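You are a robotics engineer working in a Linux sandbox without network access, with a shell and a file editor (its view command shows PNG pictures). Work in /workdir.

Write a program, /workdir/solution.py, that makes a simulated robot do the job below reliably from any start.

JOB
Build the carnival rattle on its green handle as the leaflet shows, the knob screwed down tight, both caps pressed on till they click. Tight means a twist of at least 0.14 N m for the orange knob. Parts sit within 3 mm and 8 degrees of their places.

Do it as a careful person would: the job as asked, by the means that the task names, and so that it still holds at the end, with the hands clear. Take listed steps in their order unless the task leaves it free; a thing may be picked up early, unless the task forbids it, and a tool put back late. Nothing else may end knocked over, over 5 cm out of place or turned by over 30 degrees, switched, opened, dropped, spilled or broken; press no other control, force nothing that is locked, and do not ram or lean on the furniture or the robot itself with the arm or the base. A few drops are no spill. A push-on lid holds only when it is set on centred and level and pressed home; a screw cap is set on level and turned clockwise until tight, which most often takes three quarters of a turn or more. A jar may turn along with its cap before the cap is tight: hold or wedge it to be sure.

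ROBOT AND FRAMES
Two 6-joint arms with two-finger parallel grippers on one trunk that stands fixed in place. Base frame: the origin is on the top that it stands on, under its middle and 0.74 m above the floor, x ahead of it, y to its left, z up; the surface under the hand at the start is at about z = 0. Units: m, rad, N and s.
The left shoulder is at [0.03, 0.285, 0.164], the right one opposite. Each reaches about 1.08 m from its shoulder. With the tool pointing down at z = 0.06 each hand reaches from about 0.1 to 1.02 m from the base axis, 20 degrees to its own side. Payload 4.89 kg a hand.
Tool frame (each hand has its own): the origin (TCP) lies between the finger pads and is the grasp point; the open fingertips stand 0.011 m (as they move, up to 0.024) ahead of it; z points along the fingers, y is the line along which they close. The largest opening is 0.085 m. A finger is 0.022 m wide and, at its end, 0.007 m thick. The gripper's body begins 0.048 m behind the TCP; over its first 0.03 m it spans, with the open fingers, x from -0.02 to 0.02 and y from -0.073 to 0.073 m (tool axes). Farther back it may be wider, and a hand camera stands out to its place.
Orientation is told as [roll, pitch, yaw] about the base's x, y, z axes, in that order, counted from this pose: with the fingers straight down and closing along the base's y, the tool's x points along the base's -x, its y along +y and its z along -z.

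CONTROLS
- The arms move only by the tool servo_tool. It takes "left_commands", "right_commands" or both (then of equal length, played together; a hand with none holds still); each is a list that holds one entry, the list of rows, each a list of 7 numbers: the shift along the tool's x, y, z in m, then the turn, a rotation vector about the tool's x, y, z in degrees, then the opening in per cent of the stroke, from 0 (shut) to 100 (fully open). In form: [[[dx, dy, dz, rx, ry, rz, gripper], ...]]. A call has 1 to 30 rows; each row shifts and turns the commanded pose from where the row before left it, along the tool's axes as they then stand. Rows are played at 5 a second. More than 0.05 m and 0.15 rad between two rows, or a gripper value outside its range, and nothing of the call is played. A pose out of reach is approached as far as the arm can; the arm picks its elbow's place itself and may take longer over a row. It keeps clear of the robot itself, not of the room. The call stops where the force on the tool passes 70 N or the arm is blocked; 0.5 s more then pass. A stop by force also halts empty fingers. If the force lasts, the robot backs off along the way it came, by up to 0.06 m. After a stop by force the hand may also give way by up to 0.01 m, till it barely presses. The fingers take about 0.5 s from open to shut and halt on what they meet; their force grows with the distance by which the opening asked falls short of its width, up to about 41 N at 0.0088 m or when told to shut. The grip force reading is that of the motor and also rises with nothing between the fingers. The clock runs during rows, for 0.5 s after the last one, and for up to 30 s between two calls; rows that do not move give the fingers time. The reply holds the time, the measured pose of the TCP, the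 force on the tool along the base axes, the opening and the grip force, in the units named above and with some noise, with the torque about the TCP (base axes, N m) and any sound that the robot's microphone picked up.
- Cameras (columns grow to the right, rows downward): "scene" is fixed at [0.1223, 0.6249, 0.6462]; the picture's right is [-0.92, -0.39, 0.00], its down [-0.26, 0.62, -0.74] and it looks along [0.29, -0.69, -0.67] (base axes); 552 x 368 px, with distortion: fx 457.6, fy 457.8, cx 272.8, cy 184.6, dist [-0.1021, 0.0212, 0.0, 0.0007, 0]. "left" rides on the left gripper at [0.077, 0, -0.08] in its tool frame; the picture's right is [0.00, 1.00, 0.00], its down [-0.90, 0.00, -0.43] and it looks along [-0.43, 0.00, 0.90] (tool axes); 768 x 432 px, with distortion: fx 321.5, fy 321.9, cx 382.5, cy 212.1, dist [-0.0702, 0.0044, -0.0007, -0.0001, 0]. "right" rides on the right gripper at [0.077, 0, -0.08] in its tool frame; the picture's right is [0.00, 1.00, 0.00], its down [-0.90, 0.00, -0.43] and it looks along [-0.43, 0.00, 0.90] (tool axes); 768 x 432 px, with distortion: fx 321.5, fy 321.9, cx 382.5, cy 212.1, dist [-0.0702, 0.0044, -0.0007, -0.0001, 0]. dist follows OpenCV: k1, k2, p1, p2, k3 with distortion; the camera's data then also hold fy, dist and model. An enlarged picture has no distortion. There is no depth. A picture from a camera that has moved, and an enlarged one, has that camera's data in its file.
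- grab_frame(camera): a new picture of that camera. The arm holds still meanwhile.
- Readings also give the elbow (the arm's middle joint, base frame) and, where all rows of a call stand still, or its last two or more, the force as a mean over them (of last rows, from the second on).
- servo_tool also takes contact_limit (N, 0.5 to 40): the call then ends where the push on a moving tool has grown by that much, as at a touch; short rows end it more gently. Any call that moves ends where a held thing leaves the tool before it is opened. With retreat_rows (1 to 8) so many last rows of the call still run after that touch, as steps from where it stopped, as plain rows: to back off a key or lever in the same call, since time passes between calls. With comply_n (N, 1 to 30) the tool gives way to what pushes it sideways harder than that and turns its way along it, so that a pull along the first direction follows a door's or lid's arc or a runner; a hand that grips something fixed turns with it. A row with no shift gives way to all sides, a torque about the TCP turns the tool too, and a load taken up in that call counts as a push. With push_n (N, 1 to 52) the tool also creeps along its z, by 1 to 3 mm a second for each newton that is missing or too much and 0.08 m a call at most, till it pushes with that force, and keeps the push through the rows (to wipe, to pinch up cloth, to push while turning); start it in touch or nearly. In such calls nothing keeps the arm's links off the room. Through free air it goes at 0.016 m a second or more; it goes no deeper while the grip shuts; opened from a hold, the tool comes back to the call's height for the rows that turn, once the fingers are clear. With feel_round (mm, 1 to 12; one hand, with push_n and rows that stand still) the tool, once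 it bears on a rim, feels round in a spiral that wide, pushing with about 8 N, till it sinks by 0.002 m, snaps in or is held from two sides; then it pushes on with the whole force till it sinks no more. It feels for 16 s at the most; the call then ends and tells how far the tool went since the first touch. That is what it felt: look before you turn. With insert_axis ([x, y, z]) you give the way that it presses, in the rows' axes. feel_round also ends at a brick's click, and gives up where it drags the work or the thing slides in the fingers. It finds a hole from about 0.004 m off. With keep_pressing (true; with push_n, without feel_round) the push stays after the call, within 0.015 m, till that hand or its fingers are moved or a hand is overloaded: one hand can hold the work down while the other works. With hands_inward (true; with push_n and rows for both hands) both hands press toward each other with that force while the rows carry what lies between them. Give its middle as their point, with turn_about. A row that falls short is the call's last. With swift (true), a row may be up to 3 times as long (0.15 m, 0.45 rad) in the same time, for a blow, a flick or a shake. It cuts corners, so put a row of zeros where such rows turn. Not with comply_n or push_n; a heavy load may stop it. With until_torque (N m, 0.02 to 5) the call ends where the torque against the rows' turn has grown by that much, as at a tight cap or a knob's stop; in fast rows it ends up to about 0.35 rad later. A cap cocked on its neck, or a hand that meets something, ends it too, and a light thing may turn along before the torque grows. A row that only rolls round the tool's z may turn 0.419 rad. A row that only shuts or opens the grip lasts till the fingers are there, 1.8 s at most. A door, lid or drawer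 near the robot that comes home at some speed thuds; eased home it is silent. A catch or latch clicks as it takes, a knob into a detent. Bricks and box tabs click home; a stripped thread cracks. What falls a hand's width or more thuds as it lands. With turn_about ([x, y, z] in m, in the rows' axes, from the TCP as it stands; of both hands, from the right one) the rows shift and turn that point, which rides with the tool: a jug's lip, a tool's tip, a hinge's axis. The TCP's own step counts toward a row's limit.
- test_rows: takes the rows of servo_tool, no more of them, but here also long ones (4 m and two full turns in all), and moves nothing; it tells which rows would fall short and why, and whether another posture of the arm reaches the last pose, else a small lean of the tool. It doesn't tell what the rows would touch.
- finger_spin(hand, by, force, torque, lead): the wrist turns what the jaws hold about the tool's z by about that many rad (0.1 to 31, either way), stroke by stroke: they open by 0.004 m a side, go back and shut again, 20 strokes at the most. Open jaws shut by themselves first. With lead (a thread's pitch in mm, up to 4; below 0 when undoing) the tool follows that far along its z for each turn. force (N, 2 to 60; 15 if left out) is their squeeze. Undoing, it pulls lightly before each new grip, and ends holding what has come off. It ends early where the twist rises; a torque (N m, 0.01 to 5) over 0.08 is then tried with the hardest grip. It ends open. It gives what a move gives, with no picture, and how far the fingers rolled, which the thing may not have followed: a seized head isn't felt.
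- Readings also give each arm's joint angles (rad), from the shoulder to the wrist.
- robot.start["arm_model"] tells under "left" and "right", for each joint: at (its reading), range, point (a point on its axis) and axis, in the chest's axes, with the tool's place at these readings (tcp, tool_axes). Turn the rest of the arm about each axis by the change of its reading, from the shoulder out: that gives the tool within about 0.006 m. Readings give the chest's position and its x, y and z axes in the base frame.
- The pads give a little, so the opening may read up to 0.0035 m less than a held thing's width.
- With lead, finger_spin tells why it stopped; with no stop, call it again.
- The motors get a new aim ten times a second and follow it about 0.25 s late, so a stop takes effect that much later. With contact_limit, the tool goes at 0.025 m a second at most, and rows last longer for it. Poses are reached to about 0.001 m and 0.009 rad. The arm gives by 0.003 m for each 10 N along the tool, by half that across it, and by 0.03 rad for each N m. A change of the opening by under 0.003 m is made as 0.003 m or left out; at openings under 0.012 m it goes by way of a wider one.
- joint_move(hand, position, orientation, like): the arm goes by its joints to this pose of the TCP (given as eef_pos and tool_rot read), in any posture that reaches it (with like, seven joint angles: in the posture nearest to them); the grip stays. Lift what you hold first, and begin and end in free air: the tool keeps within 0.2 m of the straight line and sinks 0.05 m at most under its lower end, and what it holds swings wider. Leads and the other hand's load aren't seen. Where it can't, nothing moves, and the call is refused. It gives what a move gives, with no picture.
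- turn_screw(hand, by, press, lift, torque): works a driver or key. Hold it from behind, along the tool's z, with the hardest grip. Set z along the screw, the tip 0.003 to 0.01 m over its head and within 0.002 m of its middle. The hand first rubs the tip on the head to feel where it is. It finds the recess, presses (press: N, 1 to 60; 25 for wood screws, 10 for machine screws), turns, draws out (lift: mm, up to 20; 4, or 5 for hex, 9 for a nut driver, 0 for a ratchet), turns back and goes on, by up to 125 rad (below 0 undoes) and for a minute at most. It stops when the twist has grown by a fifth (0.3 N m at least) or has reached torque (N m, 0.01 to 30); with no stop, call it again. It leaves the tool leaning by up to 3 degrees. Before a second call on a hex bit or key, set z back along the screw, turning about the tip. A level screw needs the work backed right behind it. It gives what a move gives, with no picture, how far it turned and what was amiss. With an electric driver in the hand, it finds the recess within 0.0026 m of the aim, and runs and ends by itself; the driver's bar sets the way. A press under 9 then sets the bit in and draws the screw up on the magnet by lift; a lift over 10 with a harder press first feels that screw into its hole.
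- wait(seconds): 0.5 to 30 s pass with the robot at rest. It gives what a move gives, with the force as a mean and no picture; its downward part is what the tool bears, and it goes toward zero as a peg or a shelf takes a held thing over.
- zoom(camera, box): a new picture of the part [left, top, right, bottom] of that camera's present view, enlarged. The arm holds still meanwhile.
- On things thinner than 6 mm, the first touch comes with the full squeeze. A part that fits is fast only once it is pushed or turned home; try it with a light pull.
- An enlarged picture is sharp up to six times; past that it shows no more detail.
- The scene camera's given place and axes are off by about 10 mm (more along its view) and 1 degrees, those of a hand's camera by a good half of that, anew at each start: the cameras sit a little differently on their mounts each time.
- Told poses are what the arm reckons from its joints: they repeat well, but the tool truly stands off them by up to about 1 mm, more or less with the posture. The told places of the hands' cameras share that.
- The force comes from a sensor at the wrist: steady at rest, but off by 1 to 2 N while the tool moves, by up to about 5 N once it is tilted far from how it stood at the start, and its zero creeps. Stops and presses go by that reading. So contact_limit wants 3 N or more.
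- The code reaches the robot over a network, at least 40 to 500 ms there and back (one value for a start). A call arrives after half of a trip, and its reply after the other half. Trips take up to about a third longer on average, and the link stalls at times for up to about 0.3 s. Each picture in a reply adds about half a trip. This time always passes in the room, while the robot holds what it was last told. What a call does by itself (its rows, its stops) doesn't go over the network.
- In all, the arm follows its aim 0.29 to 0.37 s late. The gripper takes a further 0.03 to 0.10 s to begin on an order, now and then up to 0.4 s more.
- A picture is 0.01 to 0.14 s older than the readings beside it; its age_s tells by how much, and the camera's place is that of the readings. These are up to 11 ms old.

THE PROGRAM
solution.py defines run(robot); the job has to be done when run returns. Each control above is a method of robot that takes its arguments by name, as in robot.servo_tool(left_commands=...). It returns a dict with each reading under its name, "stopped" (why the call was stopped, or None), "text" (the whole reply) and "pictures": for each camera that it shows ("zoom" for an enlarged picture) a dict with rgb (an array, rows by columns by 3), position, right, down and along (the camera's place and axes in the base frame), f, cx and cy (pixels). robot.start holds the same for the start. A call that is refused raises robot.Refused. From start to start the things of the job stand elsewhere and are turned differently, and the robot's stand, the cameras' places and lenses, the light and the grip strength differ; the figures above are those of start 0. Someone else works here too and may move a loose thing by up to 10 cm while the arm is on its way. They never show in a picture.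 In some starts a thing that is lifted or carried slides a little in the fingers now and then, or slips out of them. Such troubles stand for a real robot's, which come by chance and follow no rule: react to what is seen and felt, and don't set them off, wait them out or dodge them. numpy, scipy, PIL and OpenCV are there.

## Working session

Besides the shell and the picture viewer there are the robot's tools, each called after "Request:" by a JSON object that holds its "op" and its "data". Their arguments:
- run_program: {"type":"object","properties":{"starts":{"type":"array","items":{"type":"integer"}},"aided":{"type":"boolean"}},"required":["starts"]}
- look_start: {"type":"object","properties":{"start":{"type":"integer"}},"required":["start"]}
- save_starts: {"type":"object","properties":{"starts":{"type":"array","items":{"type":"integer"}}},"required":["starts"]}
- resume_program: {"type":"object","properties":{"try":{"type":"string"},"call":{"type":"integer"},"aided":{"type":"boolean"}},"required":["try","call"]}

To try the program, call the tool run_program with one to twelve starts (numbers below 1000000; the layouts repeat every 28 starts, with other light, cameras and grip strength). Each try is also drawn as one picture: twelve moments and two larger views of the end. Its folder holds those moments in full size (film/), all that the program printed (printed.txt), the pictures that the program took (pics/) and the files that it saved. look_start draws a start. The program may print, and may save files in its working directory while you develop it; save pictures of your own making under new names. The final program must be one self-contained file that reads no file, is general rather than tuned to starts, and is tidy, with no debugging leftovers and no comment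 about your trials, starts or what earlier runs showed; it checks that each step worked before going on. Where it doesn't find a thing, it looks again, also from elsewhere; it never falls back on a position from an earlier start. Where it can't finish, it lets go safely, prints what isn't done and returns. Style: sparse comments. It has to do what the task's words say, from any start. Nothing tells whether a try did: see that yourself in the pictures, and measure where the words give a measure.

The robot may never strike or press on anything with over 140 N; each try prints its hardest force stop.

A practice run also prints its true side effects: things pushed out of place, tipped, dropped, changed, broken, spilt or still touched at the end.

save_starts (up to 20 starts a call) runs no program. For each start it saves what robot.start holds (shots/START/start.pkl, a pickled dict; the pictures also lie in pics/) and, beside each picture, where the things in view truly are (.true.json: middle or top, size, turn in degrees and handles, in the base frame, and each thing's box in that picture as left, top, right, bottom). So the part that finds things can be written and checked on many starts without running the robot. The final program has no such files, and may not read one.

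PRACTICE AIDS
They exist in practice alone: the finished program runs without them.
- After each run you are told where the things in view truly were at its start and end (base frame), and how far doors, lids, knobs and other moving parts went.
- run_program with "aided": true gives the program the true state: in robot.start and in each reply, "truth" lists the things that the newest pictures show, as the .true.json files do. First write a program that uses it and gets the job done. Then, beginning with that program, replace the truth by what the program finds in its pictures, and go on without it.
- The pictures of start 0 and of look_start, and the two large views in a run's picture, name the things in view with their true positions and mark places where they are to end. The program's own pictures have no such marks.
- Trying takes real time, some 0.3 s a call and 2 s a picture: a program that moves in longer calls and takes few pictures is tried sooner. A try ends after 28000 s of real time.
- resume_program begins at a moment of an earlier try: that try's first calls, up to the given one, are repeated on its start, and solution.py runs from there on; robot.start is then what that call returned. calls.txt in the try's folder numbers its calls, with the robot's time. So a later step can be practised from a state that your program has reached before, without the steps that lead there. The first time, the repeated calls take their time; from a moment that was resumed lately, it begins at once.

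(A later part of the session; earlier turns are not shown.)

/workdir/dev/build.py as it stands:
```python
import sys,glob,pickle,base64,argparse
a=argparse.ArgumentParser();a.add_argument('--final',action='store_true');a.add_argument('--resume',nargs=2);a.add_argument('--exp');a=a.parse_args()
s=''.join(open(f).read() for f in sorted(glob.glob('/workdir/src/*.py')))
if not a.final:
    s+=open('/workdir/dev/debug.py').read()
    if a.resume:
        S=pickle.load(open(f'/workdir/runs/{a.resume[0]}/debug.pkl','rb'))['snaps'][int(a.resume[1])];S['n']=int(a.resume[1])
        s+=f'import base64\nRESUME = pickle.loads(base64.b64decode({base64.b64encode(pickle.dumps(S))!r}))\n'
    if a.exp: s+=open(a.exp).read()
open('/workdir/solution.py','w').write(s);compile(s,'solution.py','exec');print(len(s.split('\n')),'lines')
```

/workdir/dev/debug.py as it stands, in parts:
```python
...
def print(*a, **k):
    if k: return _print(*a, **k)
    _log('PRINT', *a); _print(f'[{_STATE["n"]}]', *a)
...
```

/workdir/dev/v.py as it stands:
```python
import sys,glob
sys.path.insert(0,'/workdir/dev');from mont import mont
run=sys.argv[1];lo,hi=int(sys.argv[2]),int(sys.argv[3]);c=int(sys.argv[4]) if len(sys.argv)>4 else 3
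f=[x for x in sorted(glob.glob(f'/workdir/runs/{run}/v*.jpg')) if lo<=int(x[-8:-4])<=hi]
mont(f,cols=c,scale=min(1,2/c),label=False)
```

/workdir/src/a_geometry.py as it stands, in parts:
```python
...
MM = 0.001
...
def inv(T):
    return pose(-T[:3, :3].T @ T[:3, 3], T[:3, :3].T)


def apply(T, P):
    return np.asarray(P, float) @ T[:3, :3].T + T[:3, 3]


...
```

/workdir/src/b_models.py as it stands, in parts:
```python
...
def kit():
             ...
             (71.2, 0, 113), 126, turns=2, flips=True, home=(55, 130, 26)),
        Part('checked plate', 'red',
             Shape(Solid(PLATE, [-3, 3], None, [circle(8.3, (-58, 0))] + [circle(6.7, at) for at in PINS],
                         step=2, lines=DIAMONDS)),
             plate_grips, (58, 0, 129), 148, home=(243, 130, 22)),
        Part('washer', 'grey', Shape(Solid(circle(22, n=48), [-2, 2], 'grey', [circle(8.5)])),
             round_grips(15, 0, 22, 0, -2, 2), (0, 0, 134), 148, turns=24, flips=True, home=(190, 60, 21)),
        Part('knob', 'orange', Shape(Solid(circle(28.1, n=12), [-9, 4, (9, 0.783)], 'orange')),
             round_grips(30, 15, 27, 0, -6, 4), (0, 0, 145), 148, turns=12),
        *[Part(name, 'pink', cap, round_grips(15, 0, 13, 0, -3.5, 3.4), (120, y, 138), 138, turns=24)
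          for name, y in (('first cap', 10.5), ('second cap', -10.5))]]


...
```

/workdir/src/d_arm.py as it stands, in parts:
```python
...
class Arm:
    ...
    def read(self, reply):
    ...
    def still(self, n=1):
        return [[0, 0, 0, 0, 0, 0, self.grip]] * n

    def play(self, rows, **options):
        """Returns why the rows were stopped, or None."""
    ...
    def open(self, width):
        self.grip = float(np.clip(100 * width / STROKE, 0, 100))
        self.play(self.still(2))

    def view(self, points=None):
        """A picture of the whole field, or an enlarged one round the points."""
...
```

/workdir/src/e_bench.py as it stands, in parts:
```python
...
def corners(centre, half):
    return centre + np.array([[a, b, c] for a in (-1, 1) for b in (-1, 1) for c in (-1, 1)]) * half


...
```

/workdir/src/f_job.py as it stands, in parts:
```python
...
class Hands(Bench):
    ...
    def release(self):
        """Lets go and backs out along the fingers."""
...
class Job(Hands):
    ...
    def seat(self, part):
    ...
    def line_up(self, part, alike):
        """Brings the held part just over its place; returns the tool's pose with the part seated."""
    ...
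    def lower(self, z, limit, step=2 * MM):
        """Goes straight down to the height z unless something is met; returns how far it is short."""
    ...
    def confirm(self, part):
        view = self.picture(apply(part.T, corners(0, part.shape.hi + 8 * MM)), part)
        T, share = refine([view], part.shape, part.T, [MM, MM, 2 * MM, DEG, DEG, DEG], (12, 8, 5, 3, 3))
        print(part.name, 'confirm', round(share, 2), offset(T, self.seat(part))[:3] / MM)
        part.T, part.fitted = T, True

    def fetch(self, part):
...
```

```bash
cd /workdir && cut -c1-200 runs/012_start0/log.txt; python3 dev/v.py 012_start0 0 999 3
```

```text
[138 0s] > fit:checked plate
[138 0s] >> line_up:checked plate
[138 0s] >>> sight_guide:checked plate
[139 282s]   servo r 12  p [273.8 -27.7 204.1] r [-0.2  0.4 89.8] F [-0.8  0.5  1.1] M [-0.07 -0.11  0.01] w 0.0375  
[140 282s]    fit 140 line_up:checked plate/sight_guide:checked plate 0.9 164 (array([2.04, 0.73, 0.15]), array([-0.04, -0.02, -0.13]))
[140 282s] >>> sight_guide:checked plate:blue plate
[141 284s]   servo r 5  p [239.1 -58.4 204.1] r [-0.1 -0.1 89.8] F [0.  0.  0.9] M [0.01 0.   0.01] w 0.0375  
[142 284s]    fit 142 line_up:checked plate/sight_guide:checked plate:blue plate 0.61 89 (array([59.79,  1.05, 99.64]), array([ 0.03, -0.03,  0.27]))
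[142 284s] >>> measure_hold
[143 284s]    fit 143 line_up:checked plate/measure_hold 0.96 497 (array([ 29.09,   2.17, 187.41]), array([ 0.36,  0.2 , -0.24]))
[143 284s] held [-14.85  -0.14  16.4 ] axis [0.08 0.25]
[144 287s]   servo r 3  p [238.5 -89.4 172.3] r [-0.1 -0.1 90.3] F [-0.1  1.9  1.2] M [-0.27  0.    0.  ] w 0.0375  
[144 287s] >> slip_on:checked plate
[145 291s]   servo r 15 {'contact_limit': 10} p [238.7 -89.1 146.6] r [-0.1  0.  90.3] F [-0.2  0.6  2.4] M [-0.13 -0.01  0.  ] w 0.0375  
[145 291s] >>> release
[146 292s]   servo r 2  p [238.7 -89.1 146.5] r [-0.1  0.  90.3] F [0.  0.7 1.6] M [-0.09 -0.01  0.02] w 0.0453  
[147 294s]   servo r 5  p [238.4 -89.4 166.1] r [ 0.   0.  90.3] F [-0.1  1.6  0.5] M [-0.22 -0.02 -0.01] w 0.0453  
[148 296s]   servo r 3  p [238.6 -89.2 216.1] r [-0.1  0.  90.3] F [-0.7  0.7  0.7] M [-0.09 -0.11  0.  ] w 0.0453  
[148 296s] >> confirm:checked plate
[149 296s] PRINT checked plate confirm 0.99 [0.26 0.18 0.68]
[149 296s]    fit 149 fit:checked plate/confirm:checked plate 0.99 655 (array([ 59.8 ,   1.33, 129.83]), array([ 0.39, -0.26,  0.25]))
[149 296s] > scan
[149 296s] > fit:washer
[149 296s] >> plan:washer
[150 296s] plan right cost 0.4 pick 90 lean 0 put 45 open 0.010000000000000002
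[150 296s] >> pick:washer
[151 298s]   servo r 2  p [238.7 -89.1 216. ] r [-0.1  0.  90.3] F [-0.8  1.   0.9] M [-0.14 -0.12  0.  ] w 0.0324  
[152 300s]   servo r 8  p [ 297.8 -204.8  113.3] r [ 0.   0.  90.3] F [-0.4  0.4  1. ] M [-0.05 -0.06  0.01] w 0.0324  
[153 303s]   servo r 10 {'contact_limit': 6} p [ 298.  -204.5   69.2] r [ 0.   0.  90.3] F [-0.4  1.   1.9] M [-0.15 -0.05  0.02] w 0.0324  
[153 303s] >>> identify:washer
[154 303s]    fit 154 pick:washer/identify:washer 0.75 131 (array([191.05,  59.99,  21.52]), array([-0.01,  0.01,  0.  ]))
[155 305s]   servo r 4  p [ 297.4 -204.8   69.3] r [ 0.   0.  89.9] F [0.1 1.2 1.2] M [-0.17  0.02  0.02] w 0.0324  
[156 308s]   servo r 10 {'contact_limit': 6} p [ 297.3 -204.7   44. ] r [ 0.   0.  89.9] F [0.4 1.2 1.3] M [-0.17  0.05  0.02] w 0.0324  
[157 310s]   servo r 2  p [ 297.3 -204.7   44. ] r [ 0.   0.  89.9] F [0.4 1.2 1.3] M [-0.18  0.06  0.01] w 0.0219  
[158 311s]   servo r 5  p [ 297.4 -205.7   63.4] r [-0.1 -0.1 90.4] F [0.1 0.9 0.5] M [-0.14  0.02  0.  ] w 0.0219  
[159 313s]   servo r 4  p [ 298.2 -205.4  113.7] r [ 0.3  0.1 90.4] F [-0.2  0.8  1.2] M [-0.1  -0.02  0.  ] w 0.0219  
[159 313s] >> line_up:washer
[159 313s] >>> sight_guide:washer
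[160 316s]   servo r 11  p [238.4 -15.2 209.1] r [ 0.4  0.1 44.6] F [0.1 1.1 1.4] M [-0.16  0.01  0.02] w 0.0219  
[161 316s]    fit 161 line_up:washer/sight_guide:washer 0.91 164 (array([1.8 , 0.9 , 0.18]), array([-0.05, -0.02, -0.14]))
[161 316s] >>> measure_hold
[162 316s]    fit 162 line_up:washer/measure_hold 0.69 127 (array([  0.89,   1.08, 186.29]), array([ -0.39,   0.72, -45.33]))
[162 316s] held [ 0.23 -0.06 22.49] axis [ 0.61 -0.22]
[163 319s]   servo r 3  p [238.8 -15.  178.4] r [-0.5  0.4 44.6] F [0.  0.7 1.2] M [-0.1   0.01  0.01] w 0.0219  
[164 320s]   servo r 4  p [238.8 -15.8 178.2] r [-0.3  0.9 45.1] F [0.1 1.4 0.8] M [-0.2   0.02  0.01] w 0.0219  
[165 322s]   servo r 4  p [238.3 -15.6 178.1] r [-0.4  0.5 44.7] F [0.  1.1 0.8] M [-0.15 -0.01  0.  ] w 0.0219  
[165 322s] >> slip_on:washer
[166 325s]   servo r 11 {'contact_limit': 10} p [238.4 -15.7 158.1] r [-0.4  0.5 44.6] F [-0.2  0.3  0.9] M [-0.04 -0.02  0.01] w 0.0219  
[166 325s] >>> release
[167 327s]   servo r 2  p [238.4 -15.7 158.1] r [-0.4  0.5 44.6] F [-0.4  0.4  0.9] M [-0.06 -0.06  0.02] w 0.0297  
[168 329s]   servo r 6  p [238.3 -16.  177.8] r [-0.4  0.5 44.6] F [-0.5  1.   0.8] M [-0.14 -0.08  0.  ] w 0.0297  
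[169 330s]   servo r 3  p [238.8 -15.6 227.7] r [-0.4  0.5 44.6] F [0.  1.1 0.8] M [-0.14  0.    0.  ] w 0.0297  
[169 330s] >> confirm:washer
[170 330s] PRINT washer confirm 0.89 [-0.22 -0.56  0.72]
[170 330s]    fit 170 fit:washer/confirm:washer 0.89 112 (array([  2.3 ,   0.8 , 134.89]), array([  0.15,  -0.06, -45.32]))
[170 330s] > scan
[170 330s] > fit:knob
[170 330s] >> plan:knob
[171 330s] plan right cost 0.01 pick 64 lean 0 put 45 open 0.009999999999999998
[171 330s] >> pick:knob
[172 332s]   servo r 2  p [238.9 -15.6 227.6] r [-0.4  0.5 44.6] F [0.2 1.1 0.7] M [-0.15  0.03  0.  ] w 0.0369  
[173 336s]   servo r 11  p [ 319.3 -247.4  106.7] r [ 0.2  0.1 64.4] F [0.  0.8 1.4] M [-0.1   0.    0.01] w 0.0369  
[174 338s]   servo r 10 {'contact_limit': 6} p [ 319.4 -247.3   63.4] r [ 0.2  0.  64.4] F [-0.4  0.4  1.4] M [-0.05 -0.05  0.03] w 0.0369  
[174 338s] >>> identify:knob
[175 338s]    fit 175 pick:knob/identify:knob 0.68 173 (array([233.72,  81.02,  20.36]), array([  0.03,   0.01, -13.12]))
[176 341s]   servo r 4  p [ 319.1 -247.6   64.4] r [-0.1 -0.2 62.1] F [0.1 0.7 1.3] M [-0.08  0.03  0.01] w 0.0369  
[177 343s]   servo r 10 {'contact_limit': 6} p [ 319.1 -247.4   38.1] r [-0.1 -0.2 62.1] F [-0.3  2.   1.1] M [-0.29 -0.03  0.  ] w 0.0369  
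[178 345s]   servo r 2  p [ 319.1 -247.4   38.1] r [-0.1 -0.2 62.1] F [-0.2  1.9  1.3] M [-0.27 -0.02  0.01] w 0.0279  
[179 347s]   servo r 6  p [ 318.7 -247.3   58.5] r [-0.1 -0.2 62.1] F [-0.5  0.6  0.5] M [-0.1  -0.06  0.  ] w 0.0279  
[180 349s]   servo r 4  p [ 318.7 -248.   108.5] r [ 0.2  0.1 62.1] F [-0.7  0.9  0.9] M [-0.13 -0.1   0.  ] w 0.0279  
[180 349s] >> line_up:knob
[180 349s] >>> sight_guide:knob
[181 352s]   servo r 12  p [238.5 -15.5 210.8] r [ 0.1 -0.1 45. ] F [-0.2  0.8  1.2] M [-0.1  -0.03  0.01] w 0.0279  
[182 352s]    fit 182 line_up:knob/sight_guide:knob 0.74 149 (array([1.87, 0.68, 0.14]), array([-0.04,  0.  , -0.13]))
[182 352s] >>> measure_hold
[183 352s]    fit 183 line_up:knob/measure_hold 0.72 173 (array([  1.63,   0.98, 192.6 ]), array([ -0.16,   0.21, -30.25]))
[183 352s] held [ 0.76 -0.1  17.88] axis [-0.02 -0.13]
[184 355s]   servo r 3  p [238.7 -15.6 180.3] r [-0.4  0.1 45. ] F [-0.1  0.8  1. ] M [-0.11 -0.01  0.01] w 0.0279  
[185 357s]   servo r 4  p [238.5 -15.7 180. ] r [-0.1  0.  45.1] F [0.2 1.1 0.9] M [-0.15  0.02  0.  ] w 0.0279  
[185 357s] PRINT Traceback (most recent call last):
  File "solution.py", line 1289, in run
    globals().get('experiment', _run)(_Spy(robot))
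    ~~~~~~~~~~~~~~~~~~~~~~~~~~~~~~~~~^^^^^^^^^^^^^
  File "solution.py", line 1301, in experiment
    J.persist(J.fit, part)
    ~~~~~~~~~^^^^^^^^^^^^^
  File "solution.py", line 1158, in persist
    return step(part)
  File "solution.py", line 1257, in g
    r = f(self, *a, **k)
  File "solution.py", line 1133, in fit
    raise RuntimeError('knob')
RuntimeError: knob

[185 357s] PRINT end 357 s, cpu 2
```

View /tmp/m.png

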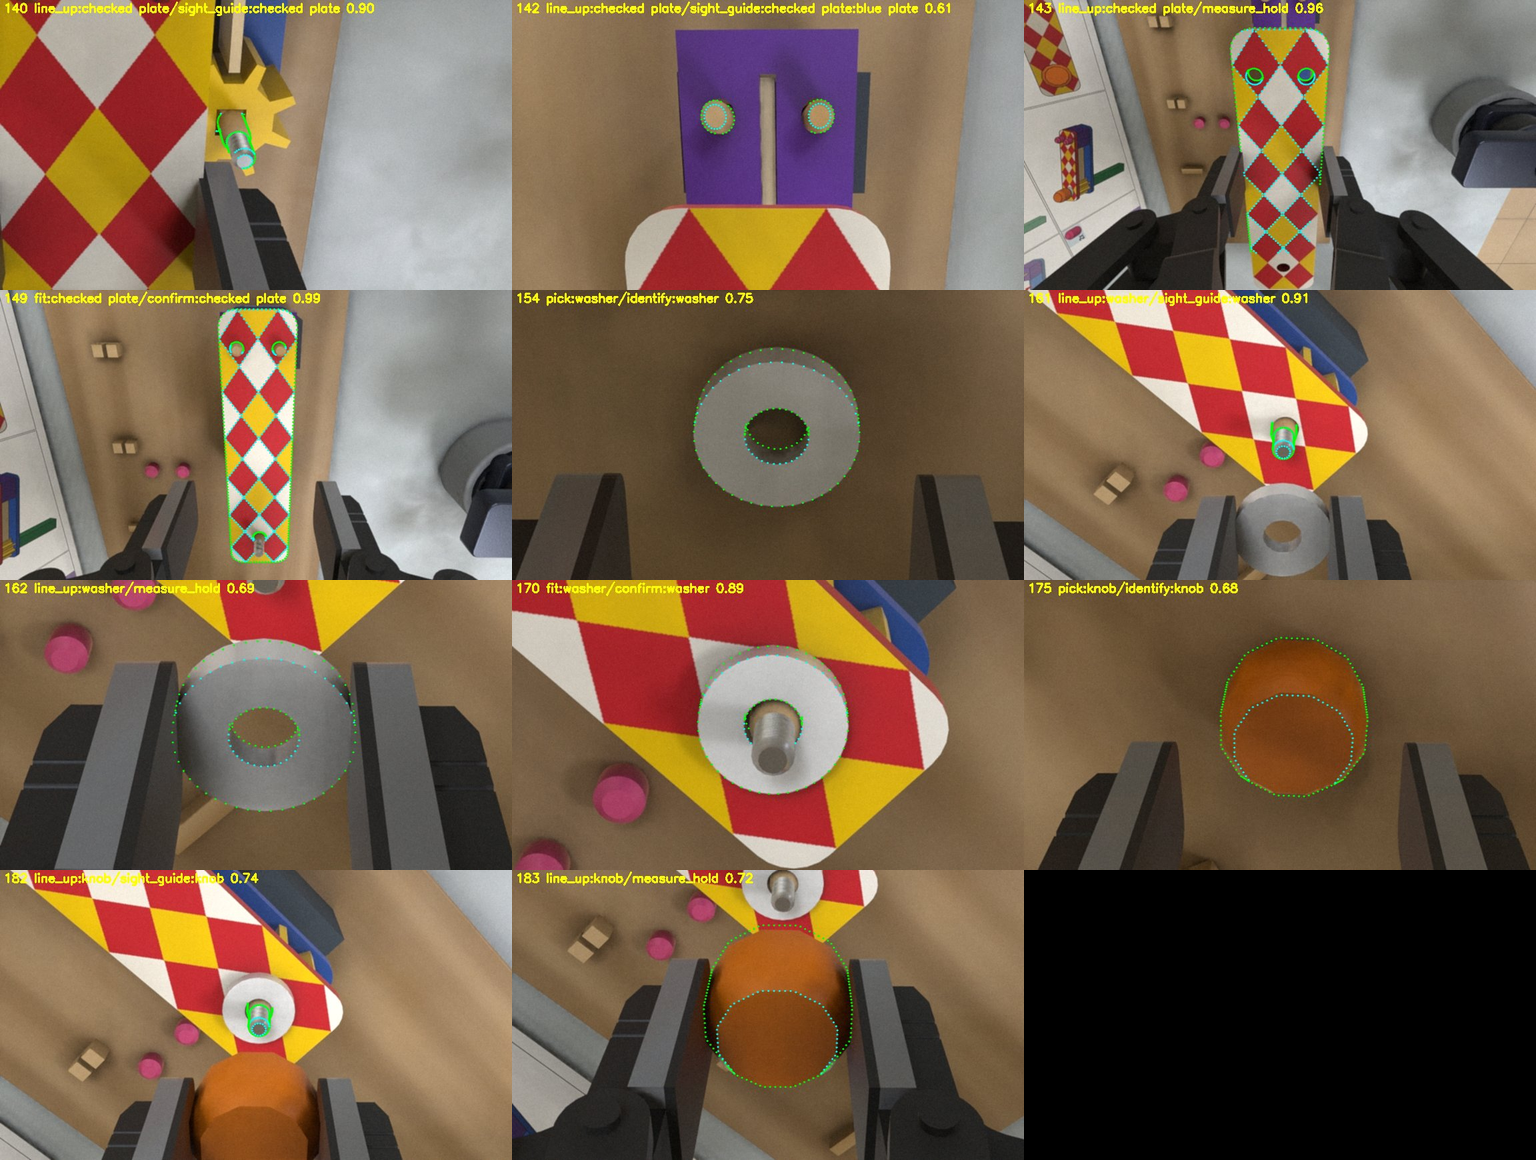

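```bash
cd /workdir && tail -3 runs/012_start0/calls.txt; cat > dev/exp1.py <<'E'
def experiment(robot):
    J = Job(robot); arm = J.arm
    def z(): return round((arm.T @ arm.held)[2, 3] * 1e3, 1)
    T = J.seat(J.knob) @ J.alike @ inv(arm.held)
    J.lower(T[2, 3], 5, step=MM)
    print('touch', z(), arm.force)
    arm.play(arm.still(4), push_n=6); print('push', z(), arm.force, arm.reply['text'][-300:])
    arm.view(apply(arm.T @ arm.held, corners(0, 0.03)))
    for k in range(4):
        arm.play([[0, 0, 0, 0, 0, 7.5, arm.grip]] * 6, push_n=6, until_torque=0.2)
        print('turn', z(), arm.force, arm.torque, np.degrees(arm.reply['right_tool_rot']), arm.reply['stopped'])
    arm.view(apply(arm.T @ arm.held, corners(0, 0.03)))
E
python3 dev/build.py --resume 012_start0 185 --exp dev/exp1.py
```

```text
183 353.0 s zoom
184 354.9 s servo_tool
185 356.6 s servo_tool
1309 lines
```

Request:
{"op": "resume_program", "data": {"try": "012_start0", "call": 185}}

```text
start 0: the program ran to its end; ended at 372 s after 8 calls; force stops 0; side effects: ra knob is still touched; picture: runs/013_start0/film.png
truly, at the start (base frame, m): blue side plate middle [0.368, 0.122, 0.04], turned -90.0 degrees; yellow cog middle [0.288, -0.091, 0.023], turned -177.0 degrees; purple slotted block middle [0.269, 0.228, 0.023], turned -84.0 degrees; thin wooden tongue middle [0.368, -0.07, 0.026], turned -90.0 degrees; red checked side plate middle [0.368, -0.258, 0.022], turned -90.0 degrees; white washer middle [0.298, -0.205, 0.021], turned -90.0 degrees; orange knob middle [0.319, -0.248, 0.02], turned 16.0 degrees; pink cap middle [0.347, 0.002, 0.017], turned 171.0 degrees; pink cap middle [0.316, 0.002, 0.017], turned 161.0 degrees; rattle leaflet middle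 [0.549, 0.009, 0.133], turned -92.0 degrees; rattle handle middle [0.238, -0.015, 0.082], turned -90.0 degrees
truly, at the end (base frame, m): blue side plate middle [0.239, -0.073, 0.117], turned -90.0 degrees; yellow cog middle [0.239, -0.015, 0.114], turned -1.0 degrees; purple slotted block middle [0.239, -0.134, 0.114], turned -90.0 degrees; red checked side plate middle [0.239, -0.073, 0.129], turned -90.0 degrees; white washer middle [0.239, -0.015, 0.134], turned -136.0 degrees; orange knob middle [0.239, -0.015, 0.149], turned -173.0 degrees; pink cap middle [0.347, 0.002, 0.017], turned 171.0 degrees; pink cap middle [0.316, 0.002, 0.017], turned 161.0 degrees; rattle work board middle [0.293, -0.07, 0.05], turned -90.0 degrees; rattle leaflet middle [0.549, 0.009, 0.133], turned -92.0 degrees
[186] touch 149.5 [-0.3  1.1  2.2]
[187] push 149.4 [-0.6  1.2  6.4] ight_gripper_force: 41.1
right_joint angles: [0.846, -0.065, 0.0, 2.108, 2.046, 1.571, 0.059]
right_elbow: [0.0371, -0.4359, 0.588]
right joints allow a turn about the tool's z of: [2.967, -2.967]
chest position: [-0.0, -0.0001, 0.1641]
chest axes: [[1.0, 0.0, 0.0], [0.0, 1.0, 0.0], [0.0, 0.0, 1.0]]
[189] turn 149.3 [-0.4  0.3  6.3] [-0.14  0.03  0.04] [-0.17 -0.11  0.52] None
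[190] turn 149.1 [-0.8  0.4  6.9] [-0.17  0.06  0.04] [ -0.23  -0.29 -44.4 ] None
[191] turn 149.0 [-2.3 -0.5  6.8] [-0.17  0.12  0.04] [ -0.11  -0.34 -89.5 ] None
[192] turn 148.9 [-3.4  0.7  6.1] [-0.04  0.06  0.03] [  -0.29   -0.11 -126.8 ] None
[193] end 371 s, cpu 0
```

```bash
cd /workdir && cat > dev/exp1.py <<'E'
def experiment(robot):
    J = Job(robot); arm = J.arm
    def z(): return round((arm.T @ arm.held)[2, 3] * 1e3, 1)
    T = J.seat(J.knob) @ J.alike @ inv(arm.held)
    J.lower(T[2, 3], 5, step=MM)
    print('touch', z(), arm.force)
    arm.play(arm.still(4), push_n=6); print('push', z(), arm.force)
    for k in range(3):
        r = arm.read(robot.finger_spin(hand=arm.name, by=12, force=15, torque=0.2, lead=1.25))
        print('spin', z(), arm.force, arm.torque, np.degrees(r['right_tool_rot']), r['stopped'], [l for l in r['text'].split('\n') if not l.startswith(('left', 'right_', 'chest'))], [k for k in r if not k.startswith(('left', 'right', 'chest'))])
        arm.view(apply(arm.T @ arm.held, corners(0, 0.03)))
E
python3 dev/build.py --resume 012_start0 185 --exp dev/exp1.py
```

```text
1308 lines
```

Request:
{"op": "resume_program", "data": {"try": "012_start0", "call": 185}}

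```text
start 0: the program ran to its end; ended at 463 s after 8 calls; force stops 0; side effects: none; picture: runs/014_start0/film.png
truly, at the start (base frame, m): blue side plate middle [0.368, 0.122, 0.04], turned -90.0 degrees; yellow cog middle [0.288, -0.091, 0.023], turned -177.0 degrees; purple slotted block middle [0.269, 0.228, 0.023], turned -84.0 degrees; thin wooden tongue middle [0.368, -0.07, 0.026], turned -90.0 degrees; red checked side plate middle [0.368, -0.258, 0.022], turned -90.0 degrees; white washer middle [0.298, -0.205, 0.021], turned -90.0 degrees; orange knob middle [0.319, -0.248, 0.02], turned 16.0 degrees; pink cap middle [0.347, 0.002, 0.017], turned 171.0 degrees; pink cap middle [0.316, 0.002, 0.017], turned 161.0 degrees; rattle leaflet middle [0.549, 0.009, 0.133], turned -92.0 degrees; rattle handle middle [0.238, -0.015, 0.082], turned -90.0 degrees
truly, at the end (base frame, m): blue side plate middle [0.238, -0.073, 0.117], turned -90.0 degrees; yellow cog middle [0.238, -0.015, 0.114], turned 1.0 degrees; purple slotted block middle [0.239, -0.133, 0.114], turned -90.0 degrees; red checked side plate middle [0.239, -0.073, 0.129], turned -89.0 degrees; white washer middle [0.238, -0.015, 0.134], turned -135.0 degrees; orange knob middle [0.238, -0.015, 0.147], turned 0.0 degrees; pink cap middle [0.347, 0.002, 0.017], turned 171.0 degrees; rattle handle middle [0.238, -0.015, 0.082], turned -89.0 degrees; rattle work board middle [0.293, -0.07, 0.05], turned -90.0 degrees; rattle leaflet middle [0.549, 0.009, 0.133], turned -92.0 degrees
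[186] touch 149.5 [-0.5  1.1  2.1]
[187] push 149.4 [0.1 1.1 6.2]
[188] spin 148.1 [-0.1  0.5  1.3] [-0.07 -0.02  0.  ] [  -0.8     0.   -101.81] None ['time_s: 404.7', 'fingers rolled: 12.008', 'strokes: 5'] ['stopped', 'text', 'time_s', 'fingers rolled', 'strokes', 'pictures']
[190] spin 146.7 [-0.4  0.5  0.9] [-0.06 -0.05 -0.01] [ 0.92  0.57 37.18] the twist at the wrist rose to the torque asked for ['time_s: 450.6', 'fingers rolled: 6.72', 'strokes: 5', 'stopped: the twist at the wrist rose to the torque asked for'] ['stopped', 'text', 'time_s', 'fingers rolled', 'strokes', 'pictures']
[192] spin 146.9 [0.7 0.7 1.6] [-0.1   0.1  -0.01] [ 0.69  0.52 26.01] the twist at the wrist rose to the torque asked for ['time_s: 463.0', 'fingers rolled: 0.017', 'strokes: 2', 'stopped: the twist at the wrist rose to the torque asked for'] ['stopped', 'text', 'time_s', 'fingers rolled', 'strokes', 'pictures']
[193] end 463 s, cpu 0
```

```bash
cd /workdir && cat > dev/exp1.py <<'E'
def experiment(robot):
    J = Job(robot); arm = J.arm
    def z(): return round((arm.T @ arm.held)[2, 3] * 1e3, 1)
    arm.aim = arm.T
    arm.open(0)
    out = []
    for k in range(22):
        arm.play([[0, 0, 0, 0, 0, 1.0, 0]] * 3 + arm.still(2))
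        r = arm.reply
        out.append((round(np.degrees(r['right_tool_rot'][2]), 1), float(arm.torque[2]), round(arm.width * 1e3, 1), [l for l in r['text'].split('\n') if not l.startswith(('left', 'right', 'chest', 'time'))] or ''))
    print(out)
    arm.open(0.04)
E
python3 dev/build.py --resume 014_start0 193 --exp dev/exp1.py
```

```text
1309 lines
```

Request:
{"op": "resume_program", "data": {"try": "014_start0", "call": 193}}

```text
start 0: the program ran to its end; ended at 508 s after 24 calls; force stops 0; side effects: none; picture: runs/015_start0/film.png
truly, at the start (base frame, m): blue side plate middle [0.368, 0.122, 0.04], turned -90.0 degrees; yellow cog middle [0.288, -0.091, 0.023], turned -177.0 degrees; purple slotted block middle [0.269, 0.228, 0.023], turned -84.0 degrees; thin wooden tongue middle [0.368, -0.07, 0.026], turned -90.0 degrees; red checked side plate middle [0.368, -0.258, 0.022], turned -90.0 degrees; white washer middle [0.298, -0.205, 0.021], turned -90.0 degrees; orange knob middle [0.319, -0.248, 0.02], turned 16.0 degrees; pink cap middle [0.347, 0.002, 0.017], turned 171.0 degrees; pink cap middle [0.316, 0.002, 0.017], turned 161.0 degrees; rattle leaflet middle [0.549, 0.009, 0.133], turned -92.0 degrees; rattle handle middle [0.238, -0.015, 0.082], turned -90.0 degrees
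truly, at the end (base frame, m): blue side plate middle [0.238, -0.073, 0.117], turned -90.0 degrees; yellow cog middle [0.238, -0.015, 0.114], turned -2.0 degrees; purple slotted block middle [0.239, -0.133, 0.114], turned -90.0 degrees; red checked side plate middle [0.239, -0.073, 0.129], turned -90.0 degrees; white washer middle [0.238, -0.015, 0.134], turned -135.0 degrees; orange knob middle [0.238, -0.015, 0.147], turned -2.0 degrees; pink cap middle [0.347, 0.002, 0.017], turned 171.0 degrees; pink cap middle [0.316, 0.002, 0.017], turned 161.0 degrees; rattle handle middle [0.238, -0.015, 0.082], turned -92.0 degrees; rattle work board middle [0.293, -0.07, 0.05], turned -90.0 degrees; rattle leaflet middle [0.549, 0.009, 0.133], turned -92.0 degrees
[216] [(np.float64(23.2), 0.07, 27.9, ''), (np.float64(21.0), 0.38, 27.9, ''), (np.float64(17.7), 0.31, 27.9, ''), (np.float64(14.7), 0.24, 27.9, ''), (np.float64(11.5), 0.22, 27.6, ''), (np.float64(9.0), 0.31, 27.6, ''), (np.float64(5.9), 0.42, 27.6, ''), (np.float64(3.0), 0.49, 27.6, ''), (np.float64(0.0), 0.43, 27.9, ''), (np.float64(-3.3), 0.35, 27.9, ''), (np.float64(-6.2), 0.3, 27.9, ''), (np.float64(-9.5), 0.21, 27.6, ''), (np.float64(-12.3), 0.19, 27.6, ''), (np.float64(-15.3), 0.28, 27.6, ''), (np.float64(-18.0), 0.38, 27.6, ''), (np.float64(-20.9), 0.49, 27.6, ''), (np.float64(-24.0), 0.38, 27.9, ''), (np.float64(-27.2), 0.32, 27.9, ''), (np.float64(-30.2), 0.26, 27.9, ''), (np.float64(-33.3), 0.21, 27.6, ''), (np.float64(-36.4), 0.33, 27.6, ''), (np.float64(-39.1), 0.43, 27.6, '')]
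[217] end 508 s, cpu 0
```

```bash
cd /workdir && sed -i 's/(0, 0, 145), 148, turns=12/(0, 0, 146.7), 148, turns=12/' src/b_models.py && cat > dev/exp1.py <<'E'
def experiment(robot):
    J = Job(robot); arm = J.arm
    def z(): return round((arm.T @ arm.held)[2, 3] * 1e3, 1)
    def more(): return [l for l in arm.reply['text'].split('\n') if not l.startswith(('left', 'right', 'chest', 'time'))], [k for k in arm.reply if not k.startswith(('left', 'right', 'chest', 'time'))]
    arm.aim = arm.T
    J.release(); J.knob.T = J.seat(J.knob); J.confirm(J.knob)
    for cap in J.caps:
        J.fetch(cap); arm = J.arm
        T = J.line_up(cap, J.alike)
        J.lower(T[2, 3], 5, step=MM); print('touch', z(), arm.force)
        for f in (8, 12, 16, 20, 25, 30, 40):
            arm.play(arm.still(4), push_n=f); print('push', f, z(), arm.force, more()[0])
        arm.aim = arm.T
        J.release(); J.confirm(cap)
E
python3 dev/build.py --resume 014_start0 193 --exp dev/exp1.py
```

```text
1311 lines
```

Request:
{"op": "resume_program", "data": {"try": "014_start0", "call": 193}}

```text
start 0: the program ran to its end; ended at 491 s after 17 calls; force stops 0; side effects: ra cap1 is still touched; picture: runs/016_start0/film.png
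truly, at the start (base frame, m): blue side plate middle [0.368, 0.122, 0.04], turned -90.0 degrees; yellow cog middle [0.288, -0.091, 0.023], turned -177.0 degrees; purple slotted block middle [0.269, 0.228, 0.023], turned -84.0 degrees; thin wooden tongue middle [0.368, -0.07, 0.026], turned -90.0 degrees; red checked side plate middle [0.368, -0.258, 0.022], turned -90.0 degrees; white washer middle [0.298, -0.205, 0.021], turned -90.0 degrees; orange knob middle [0.319, -0.248, 0.02], turned 16.0 degrees; pink cap middle [0.347, 0.002, 0.017], turned 171.0 degrees; pink cap middle [0.316, 0.002, 0.017], turned 161.0 degrees; rattle leaflet middle [0.549, 0.009, 0.133], turned -92.0 degrees; rattle handle middle [0.238, -0.015, 0.082], turned -90.0 degrees
truly, at the end (base frame, m): blue side plate middle [0.238, -0.073, 0.117], turned -90.0 degrees; yellow cog middle [0.238, -0.015, 0.114], turned 1.0 degrees; purple slotted block middle [0.239, -0.133, 0.114], turned -90.0 degrees; red checked side plate middle [0.239, -0.073, 0.129], turned -89.0 degrees; white washer middle [0.238, -0.015, 0.134], turned -135.0 degrees; orange knob middle [0.238, -0.015, 0.147], turned 0.0 degrees; pink cap middle [0.347, 0.002, 0.017], turned 171.0 degrees; pink cap middle [0.249, -0.135, 0.191], turned -139.0 degrees; rattle work board middle [0.293, -0.07, 0.05], turned -90.0 degrees; rattle leaflet middle [0.549, 0.009, 0.133], turned -92.0 degrees
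[197] knob confirm 0.86 [0.25 0.67 0.11]
[210] Traceback (most recent call last):
  File "solution.py", line 1289, in run
    globals().get('experiment', _run)(_Spy(robot))
    ~~~~~~~~~~~~~~~~~~~~~~~~~~~~~~~~~^^^^^^^^^^^^^
  File "solution.py", line 1305, in experiment
    T = J.line_up(cap, J.alike)
  File "solution.py", line 1257, in g
    r = f(self, *a, **k)
  File "solution.py", line 1088, in line_up
    self.measure_hold()
    ~~~~~~~~~~~~~~~~~^^
  File "solution.py", line 1257, in g
    r = f(self, *a, **k)
  File "solution.py", line 985, in measure_hold
    raise Trouble(f'the {part.name} is not seen in the fingers')
<run_path>.Trouble: the first cap is not seen in the fingers

[210] end 490 s, cpu 1
```

```bash
cd /workdir && cut -c1-200 runs/016_start0/log.txt | head -48; python3 dev/v.py 016_start0 0 999 2
```

```text
[193 0s] > release
[194 465s]   servo r 2  p [238.1 -15.4 164.7] r [ 0.7  0.5 26. ] F [0.6 0.5 1.6] M [-0.07  0.09  0.  ] w 0.0495  
[195 467s]   servo r 5  p [238.2 -15.6 184.8] r [ 0.7  0.5 26. ] F [-0.6  1.2  0.7] M [-0.17 -0.08 -0.03] w 0.0495  
[196 468s]   servo r 3  p [238.8 -16.9 234.8] r [ 0.7  0.5 26. ] F [-0.7  0.8  1.5] M [-0.12 -0.09 -0.01] w 0.0495  
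[196 468s] > confirm:knob
[197 468s] PRINT knob confirm 0.86 [0.25 0.67 0.11]
[197 468s]    fit 197 confirm:knob 0.86 182 (array([  1.21,   1.04, 146.96]), array([1.1 , 0.79, 0.01]))
[197 468s] > plan:first cap
[198 468s] plan right cost 0.88 pick -30 lean 0 put 30 open 0.009999999999999998
[198 468s] > pick:first cap
[199 471s]   servo r 2  p [238.8 -16.9 234.6] r [ 0.7  0.5 26. ] F [-0.7  0.9  1.7] M [-0.13 -0.09 -0.02] w 0.0225  
[200 474s]   servo r 12  p [315.4   3.9 108.1] r [  0.3   0.1 -29.6] F [0.  0.8 1.7] M [-0.11  0.01  0.  ] w 0.0225  
[201 477s]   servo r 10 {'contact_limit': 6} p [314.8   3.   63.6] r [  0.3   0.2 -29.6] F [0.1 0.5 1.5] M [-0.07  0.01  0.  ] w 0.0225  
[201 477s] >> identify:first cap
[202 477s]    fit 202 pick:first cap/identify:first cap 0.66 151 (array([-16.15,  78.54,  17.17]), array([ 0.02,  0.04, -0.  ]))
[203 479s]   servo r 4  p [315.3   2.1  63.9] r [  0.   -0.2 -29.6] F [0.3 0.8 1.3] M [-0.11  0.04 -0.01] w 0.0225  
[204 482s]   servo r 10 {'contact_limit': 6} p [315.5   2.5  38.3] r [  0.   -0.2 -29.6] F [-0.6  1.4  2.2] M [-0.18 -0.08  0.  ] w 0.0225  
[205 483s]   servo r 2  p [315.7   2.5  38.4] r [ -0.4   0.1 -29.6] F [-0.3  1.4  2.9] M [-0.19 -0.07  0.  ] w 0.0129  
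[206 485s]   servo r 5  p [315.    2.   57.9] r [ -0.1   0.3 -30. ] F [0.4 1.  0.8] M [-0.13  0.06 -0.01] w 0.0129  
[207 487s]   servo r 4  p [315.6   1.3 108.2] r [ -0.1   0.3 -30. ] F [0.2 0.8 1.5] M [-0.12  0.02 -0.02] w 0.0129  
[207 487s] > line_up:first cap
[207 487s] >> sight_guide:first cap:blue plate
[208 490s]   servo r 13  p [ 248.7 -135.4  212.2] r [-0.6 -0.2 30.5] F [-0.5  0.8  1.6] M [-0.1  -0.06 -0.02] w 0.0129  
[209 490s]    fit 209 line_up:first cap/sight_guide:first cap:blue plate 0.87 131 (array([58.39,  1.18, 99.69]), array([ 0.03, -0.04,  0.21]))
[209 490s] >> measure_hold
[210 490s] TROUBLE the first cap is not seen in the fingers
[210 490s] PRINT Traceback (most recent call last):
  File "solution.py", line 1289, in run
    globals().get('experiment', _run)(_Spy(robot))
    ~~~~~~~~~~~~~~~~~~~~~~~~~~~~~~~~~^^^^^^^^^^^^^
  File "solution.py", line 1305, in experiment
    T = J.line_up(cap, J.alike)
  File "solution.py", line 1257, in g
    r = f(self, *a, **k)
  File "solution.py", line 1088, in line_up
    self.measure_hold()
    ~~~~~~~~~~~~~~~~~^^
  File "solution.py", line 1257, in g
    r = f(self, *a, **k)
  File "solution.py", line 985, in measure_hold
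    raise Trouble(f'the {part.name} is not seen in the fingers')
<run_path>.Trouble: the first cap is not seen in the fingers

[210 490s]    fit 210 line_up:first cap/measure_hold 0.54 136 (array([121.22,  11.37, 191.18]), array([-1.21, -0.21, 60.03]))
[210 490s] PRINT end 490 s, cpu 1
```

View /tmp/m.png

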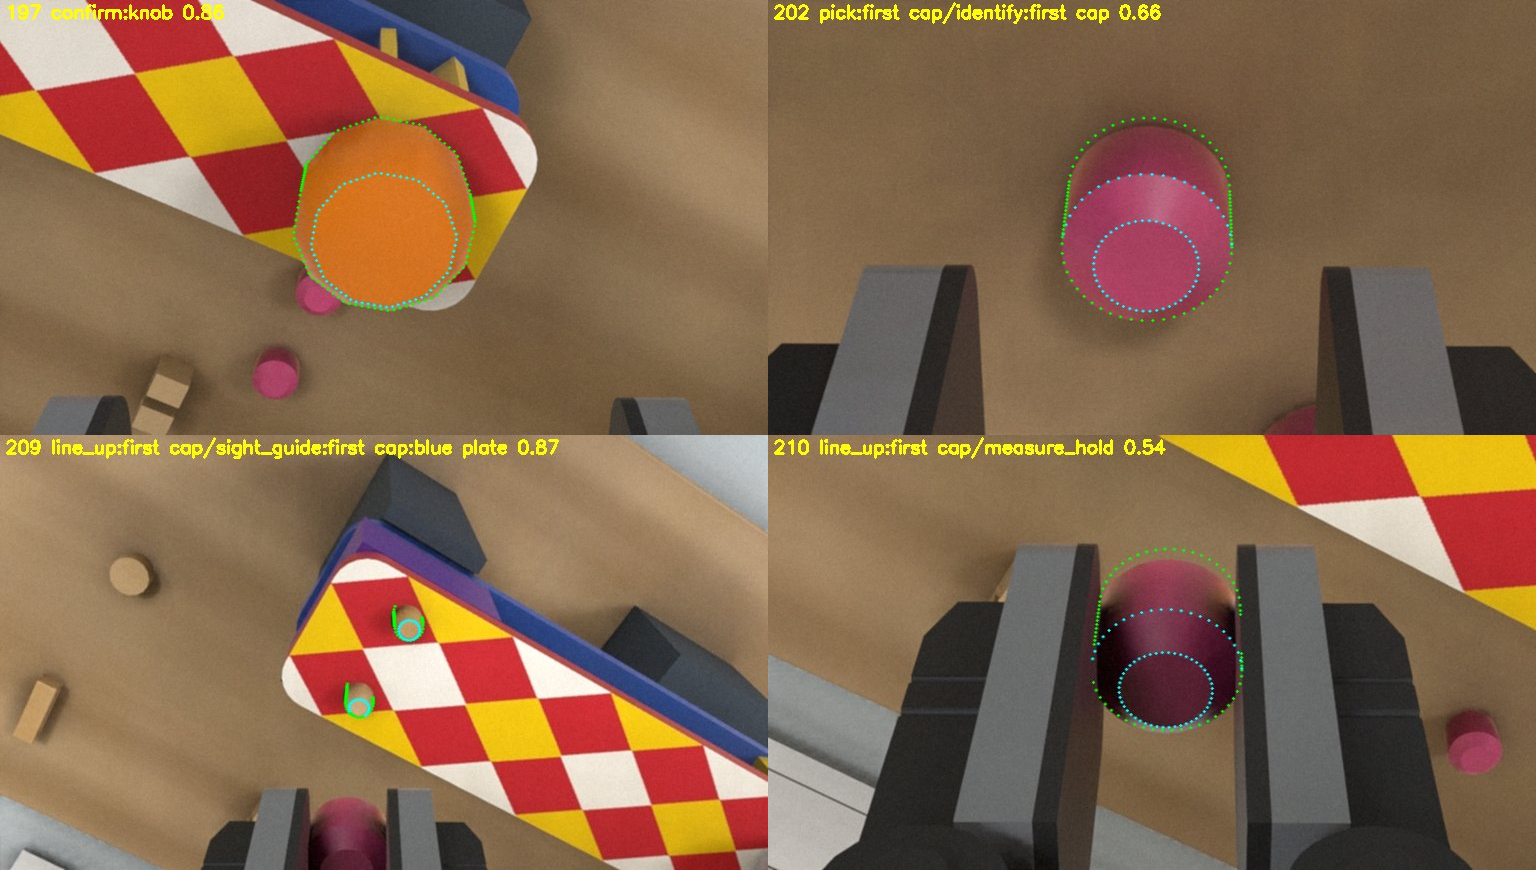

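```bash
cd /workdir && ls runs/016_start0/pics runs/012_start0/pics | head -60; cat dev/fitdim.py
```

```text
runs/012_start0/pics:
172_zoom.json
172_zoom.png
174_zoom.json
174_zoom.png
175_zoom.json
175_zoom.png
182_zoom.json
182_zoom.png
187_zoom.json
187_zoom.png
195_zoom.json
195_zoom.png
196_zoom.json
196_zoom.png
205_zoom.json
205_zoom.png
210_zoom.json
210_zoom.png
218_zoom.json
218_zoom.png
219_zoom.json
219_zoom.png

runs/016_start0/pics:
236_zoom.json
236_zoom.png
240_zoom.json
240_zoom.png
245_zoom.json
245_zoom.png
253_zoom.json
253_zoom.png
254_zoom.json
254_zoom.png
def fitdims(groups,d,free,reaches=(8,5,4,3,3,3),verbose=True,dsig=2.0):
    """groups: list of dict(which, views, place(x,k), sigma, x). Joint fit of dims and group parameters."""
    d=dict(d);d0=dict(d)
    for reach in reaches:
        shapes={w:build(d,w) for w in {g['which'] for g in groups}}
        dP={}
        for w in shapes:
            dP[w]=[]
            for f in free:
                e=dict(d);e[f]+=1e-5;s=build(e,w)
                dP[w].append((s.points-shapes[w].points)/1e-5 if len(s.points)==len(shapes[w].points) else shapes[w].points*0)
        blocks=[]
        for g in groups:
            sh=shapes[g['which']];x=g['x'];rs=[];Js=[];Ds=[];Ws=[]
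            for k,v in enumerate(g['views']):
                T=g['place'](x,k)
                i,uv,n,rim=seen_edges(v,sh,T)
                if not len(i): continue
                s,w=find_edges(v,uv,n,sh.tints[i],rim,reach)
                P=sh.points[i]
                f=lambda T,P:np.sum((v.project(apply(T,P))-uv)*n,1)
                rs.append(-s);Ws.append(w)
                Js.append(np.array([f(g['place'](x+1e-6*e,k),P)/1e-6 for e in np.eye(len(x))]).T)
                Ds.append(np.array([f(T,P+q[i]*1e-3)/1e-3 for q in dP[g['which']]]).T.reshape(len(i),len(free)))
            blocks.append([np.concatenate(a) for a in(rs,Js,Ds,Ws)])
        sd=np.zeros(len(free));sx=[np.zeros(len(g['x'])) for g in groups]
        for scale in np.geomspace(0.6*reach,0.2*reach,6):
            S=np.eye(len(free))/dsig**2;b=np.array([d[f]-d0[f] for f in free])/dsig**2;keep=[]
            for g,(r,J,Dm,w0),s in zip(groups,blocks,sx):
                w=0.3*w0/(1+((r+J@s+Dm@sd)/scale)**2)**2;sg=np.asarray(g['sigma'],float)
                A=np.linalg.inv(J.T@(w[:,None]*J)+np.diag(sg**-2));B=J.T@(w[:,None]*Dm);c=J.T@(w*r)+g['x']/sg**2
                S+=Dm.T@(w[:,None]*Dm)-B.T@A@B;b+=Dm.T@(w*r)-B.T@A@c;keep.append((A,B,c))
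            sd=-np.linalg.solve(S,b) if free else sd;sx=[-A@(c+B@sd) for A,B,c in keep]
        for f,s in zip(free,sd): d[f]+=s
        for g,s,(r,J,Dm,w0) in zip(groups,sx,blocks):
            g['x']=g['x']+s;e=r+J@s+Dm@sd;g['share']=np.mean((abs(e)<1.5)&(w0>.2));g['med']=np.median(abs(e[w0>.2]))
    if verbose and free: print({f:(round(float(d[f]),2),round(float(s),2)) for f,s in zip(free,np.sqrt(np.diag(np.linalg.inv(S))))})
    return d
```

```bash
cd /workdir && python3 - <<'E'
import cv2,numpy as np
fs=['016_start0/pics/245_zoom','016_start0/pics/254_zoom','012_start0/pics/210_zoom','012_start0/pics/219_zoom','016_start0/pics/240_zoom','016_start0/pics/236_zoom']
ims=[]
for f in fs:
    im=cv2.imread(f'runs/{f}.png');h,w=im.shape[:2]
    c=im[h//2-170:h//2+170,w//2-170:w//2+170].astype(float)
    ims.append(cv2.resize(np.clip(255*(c/255)**0.7*1.2,0,255).astype(np.uint8),(510,510),interpolation=cv2.INTER_CUBIC))
cv2.imwrite('/tmp/m.png',np.vstack([np.hstack(ims[:3]),np.hstack(ims[3:])]))
E
```

```text
(no output)
```

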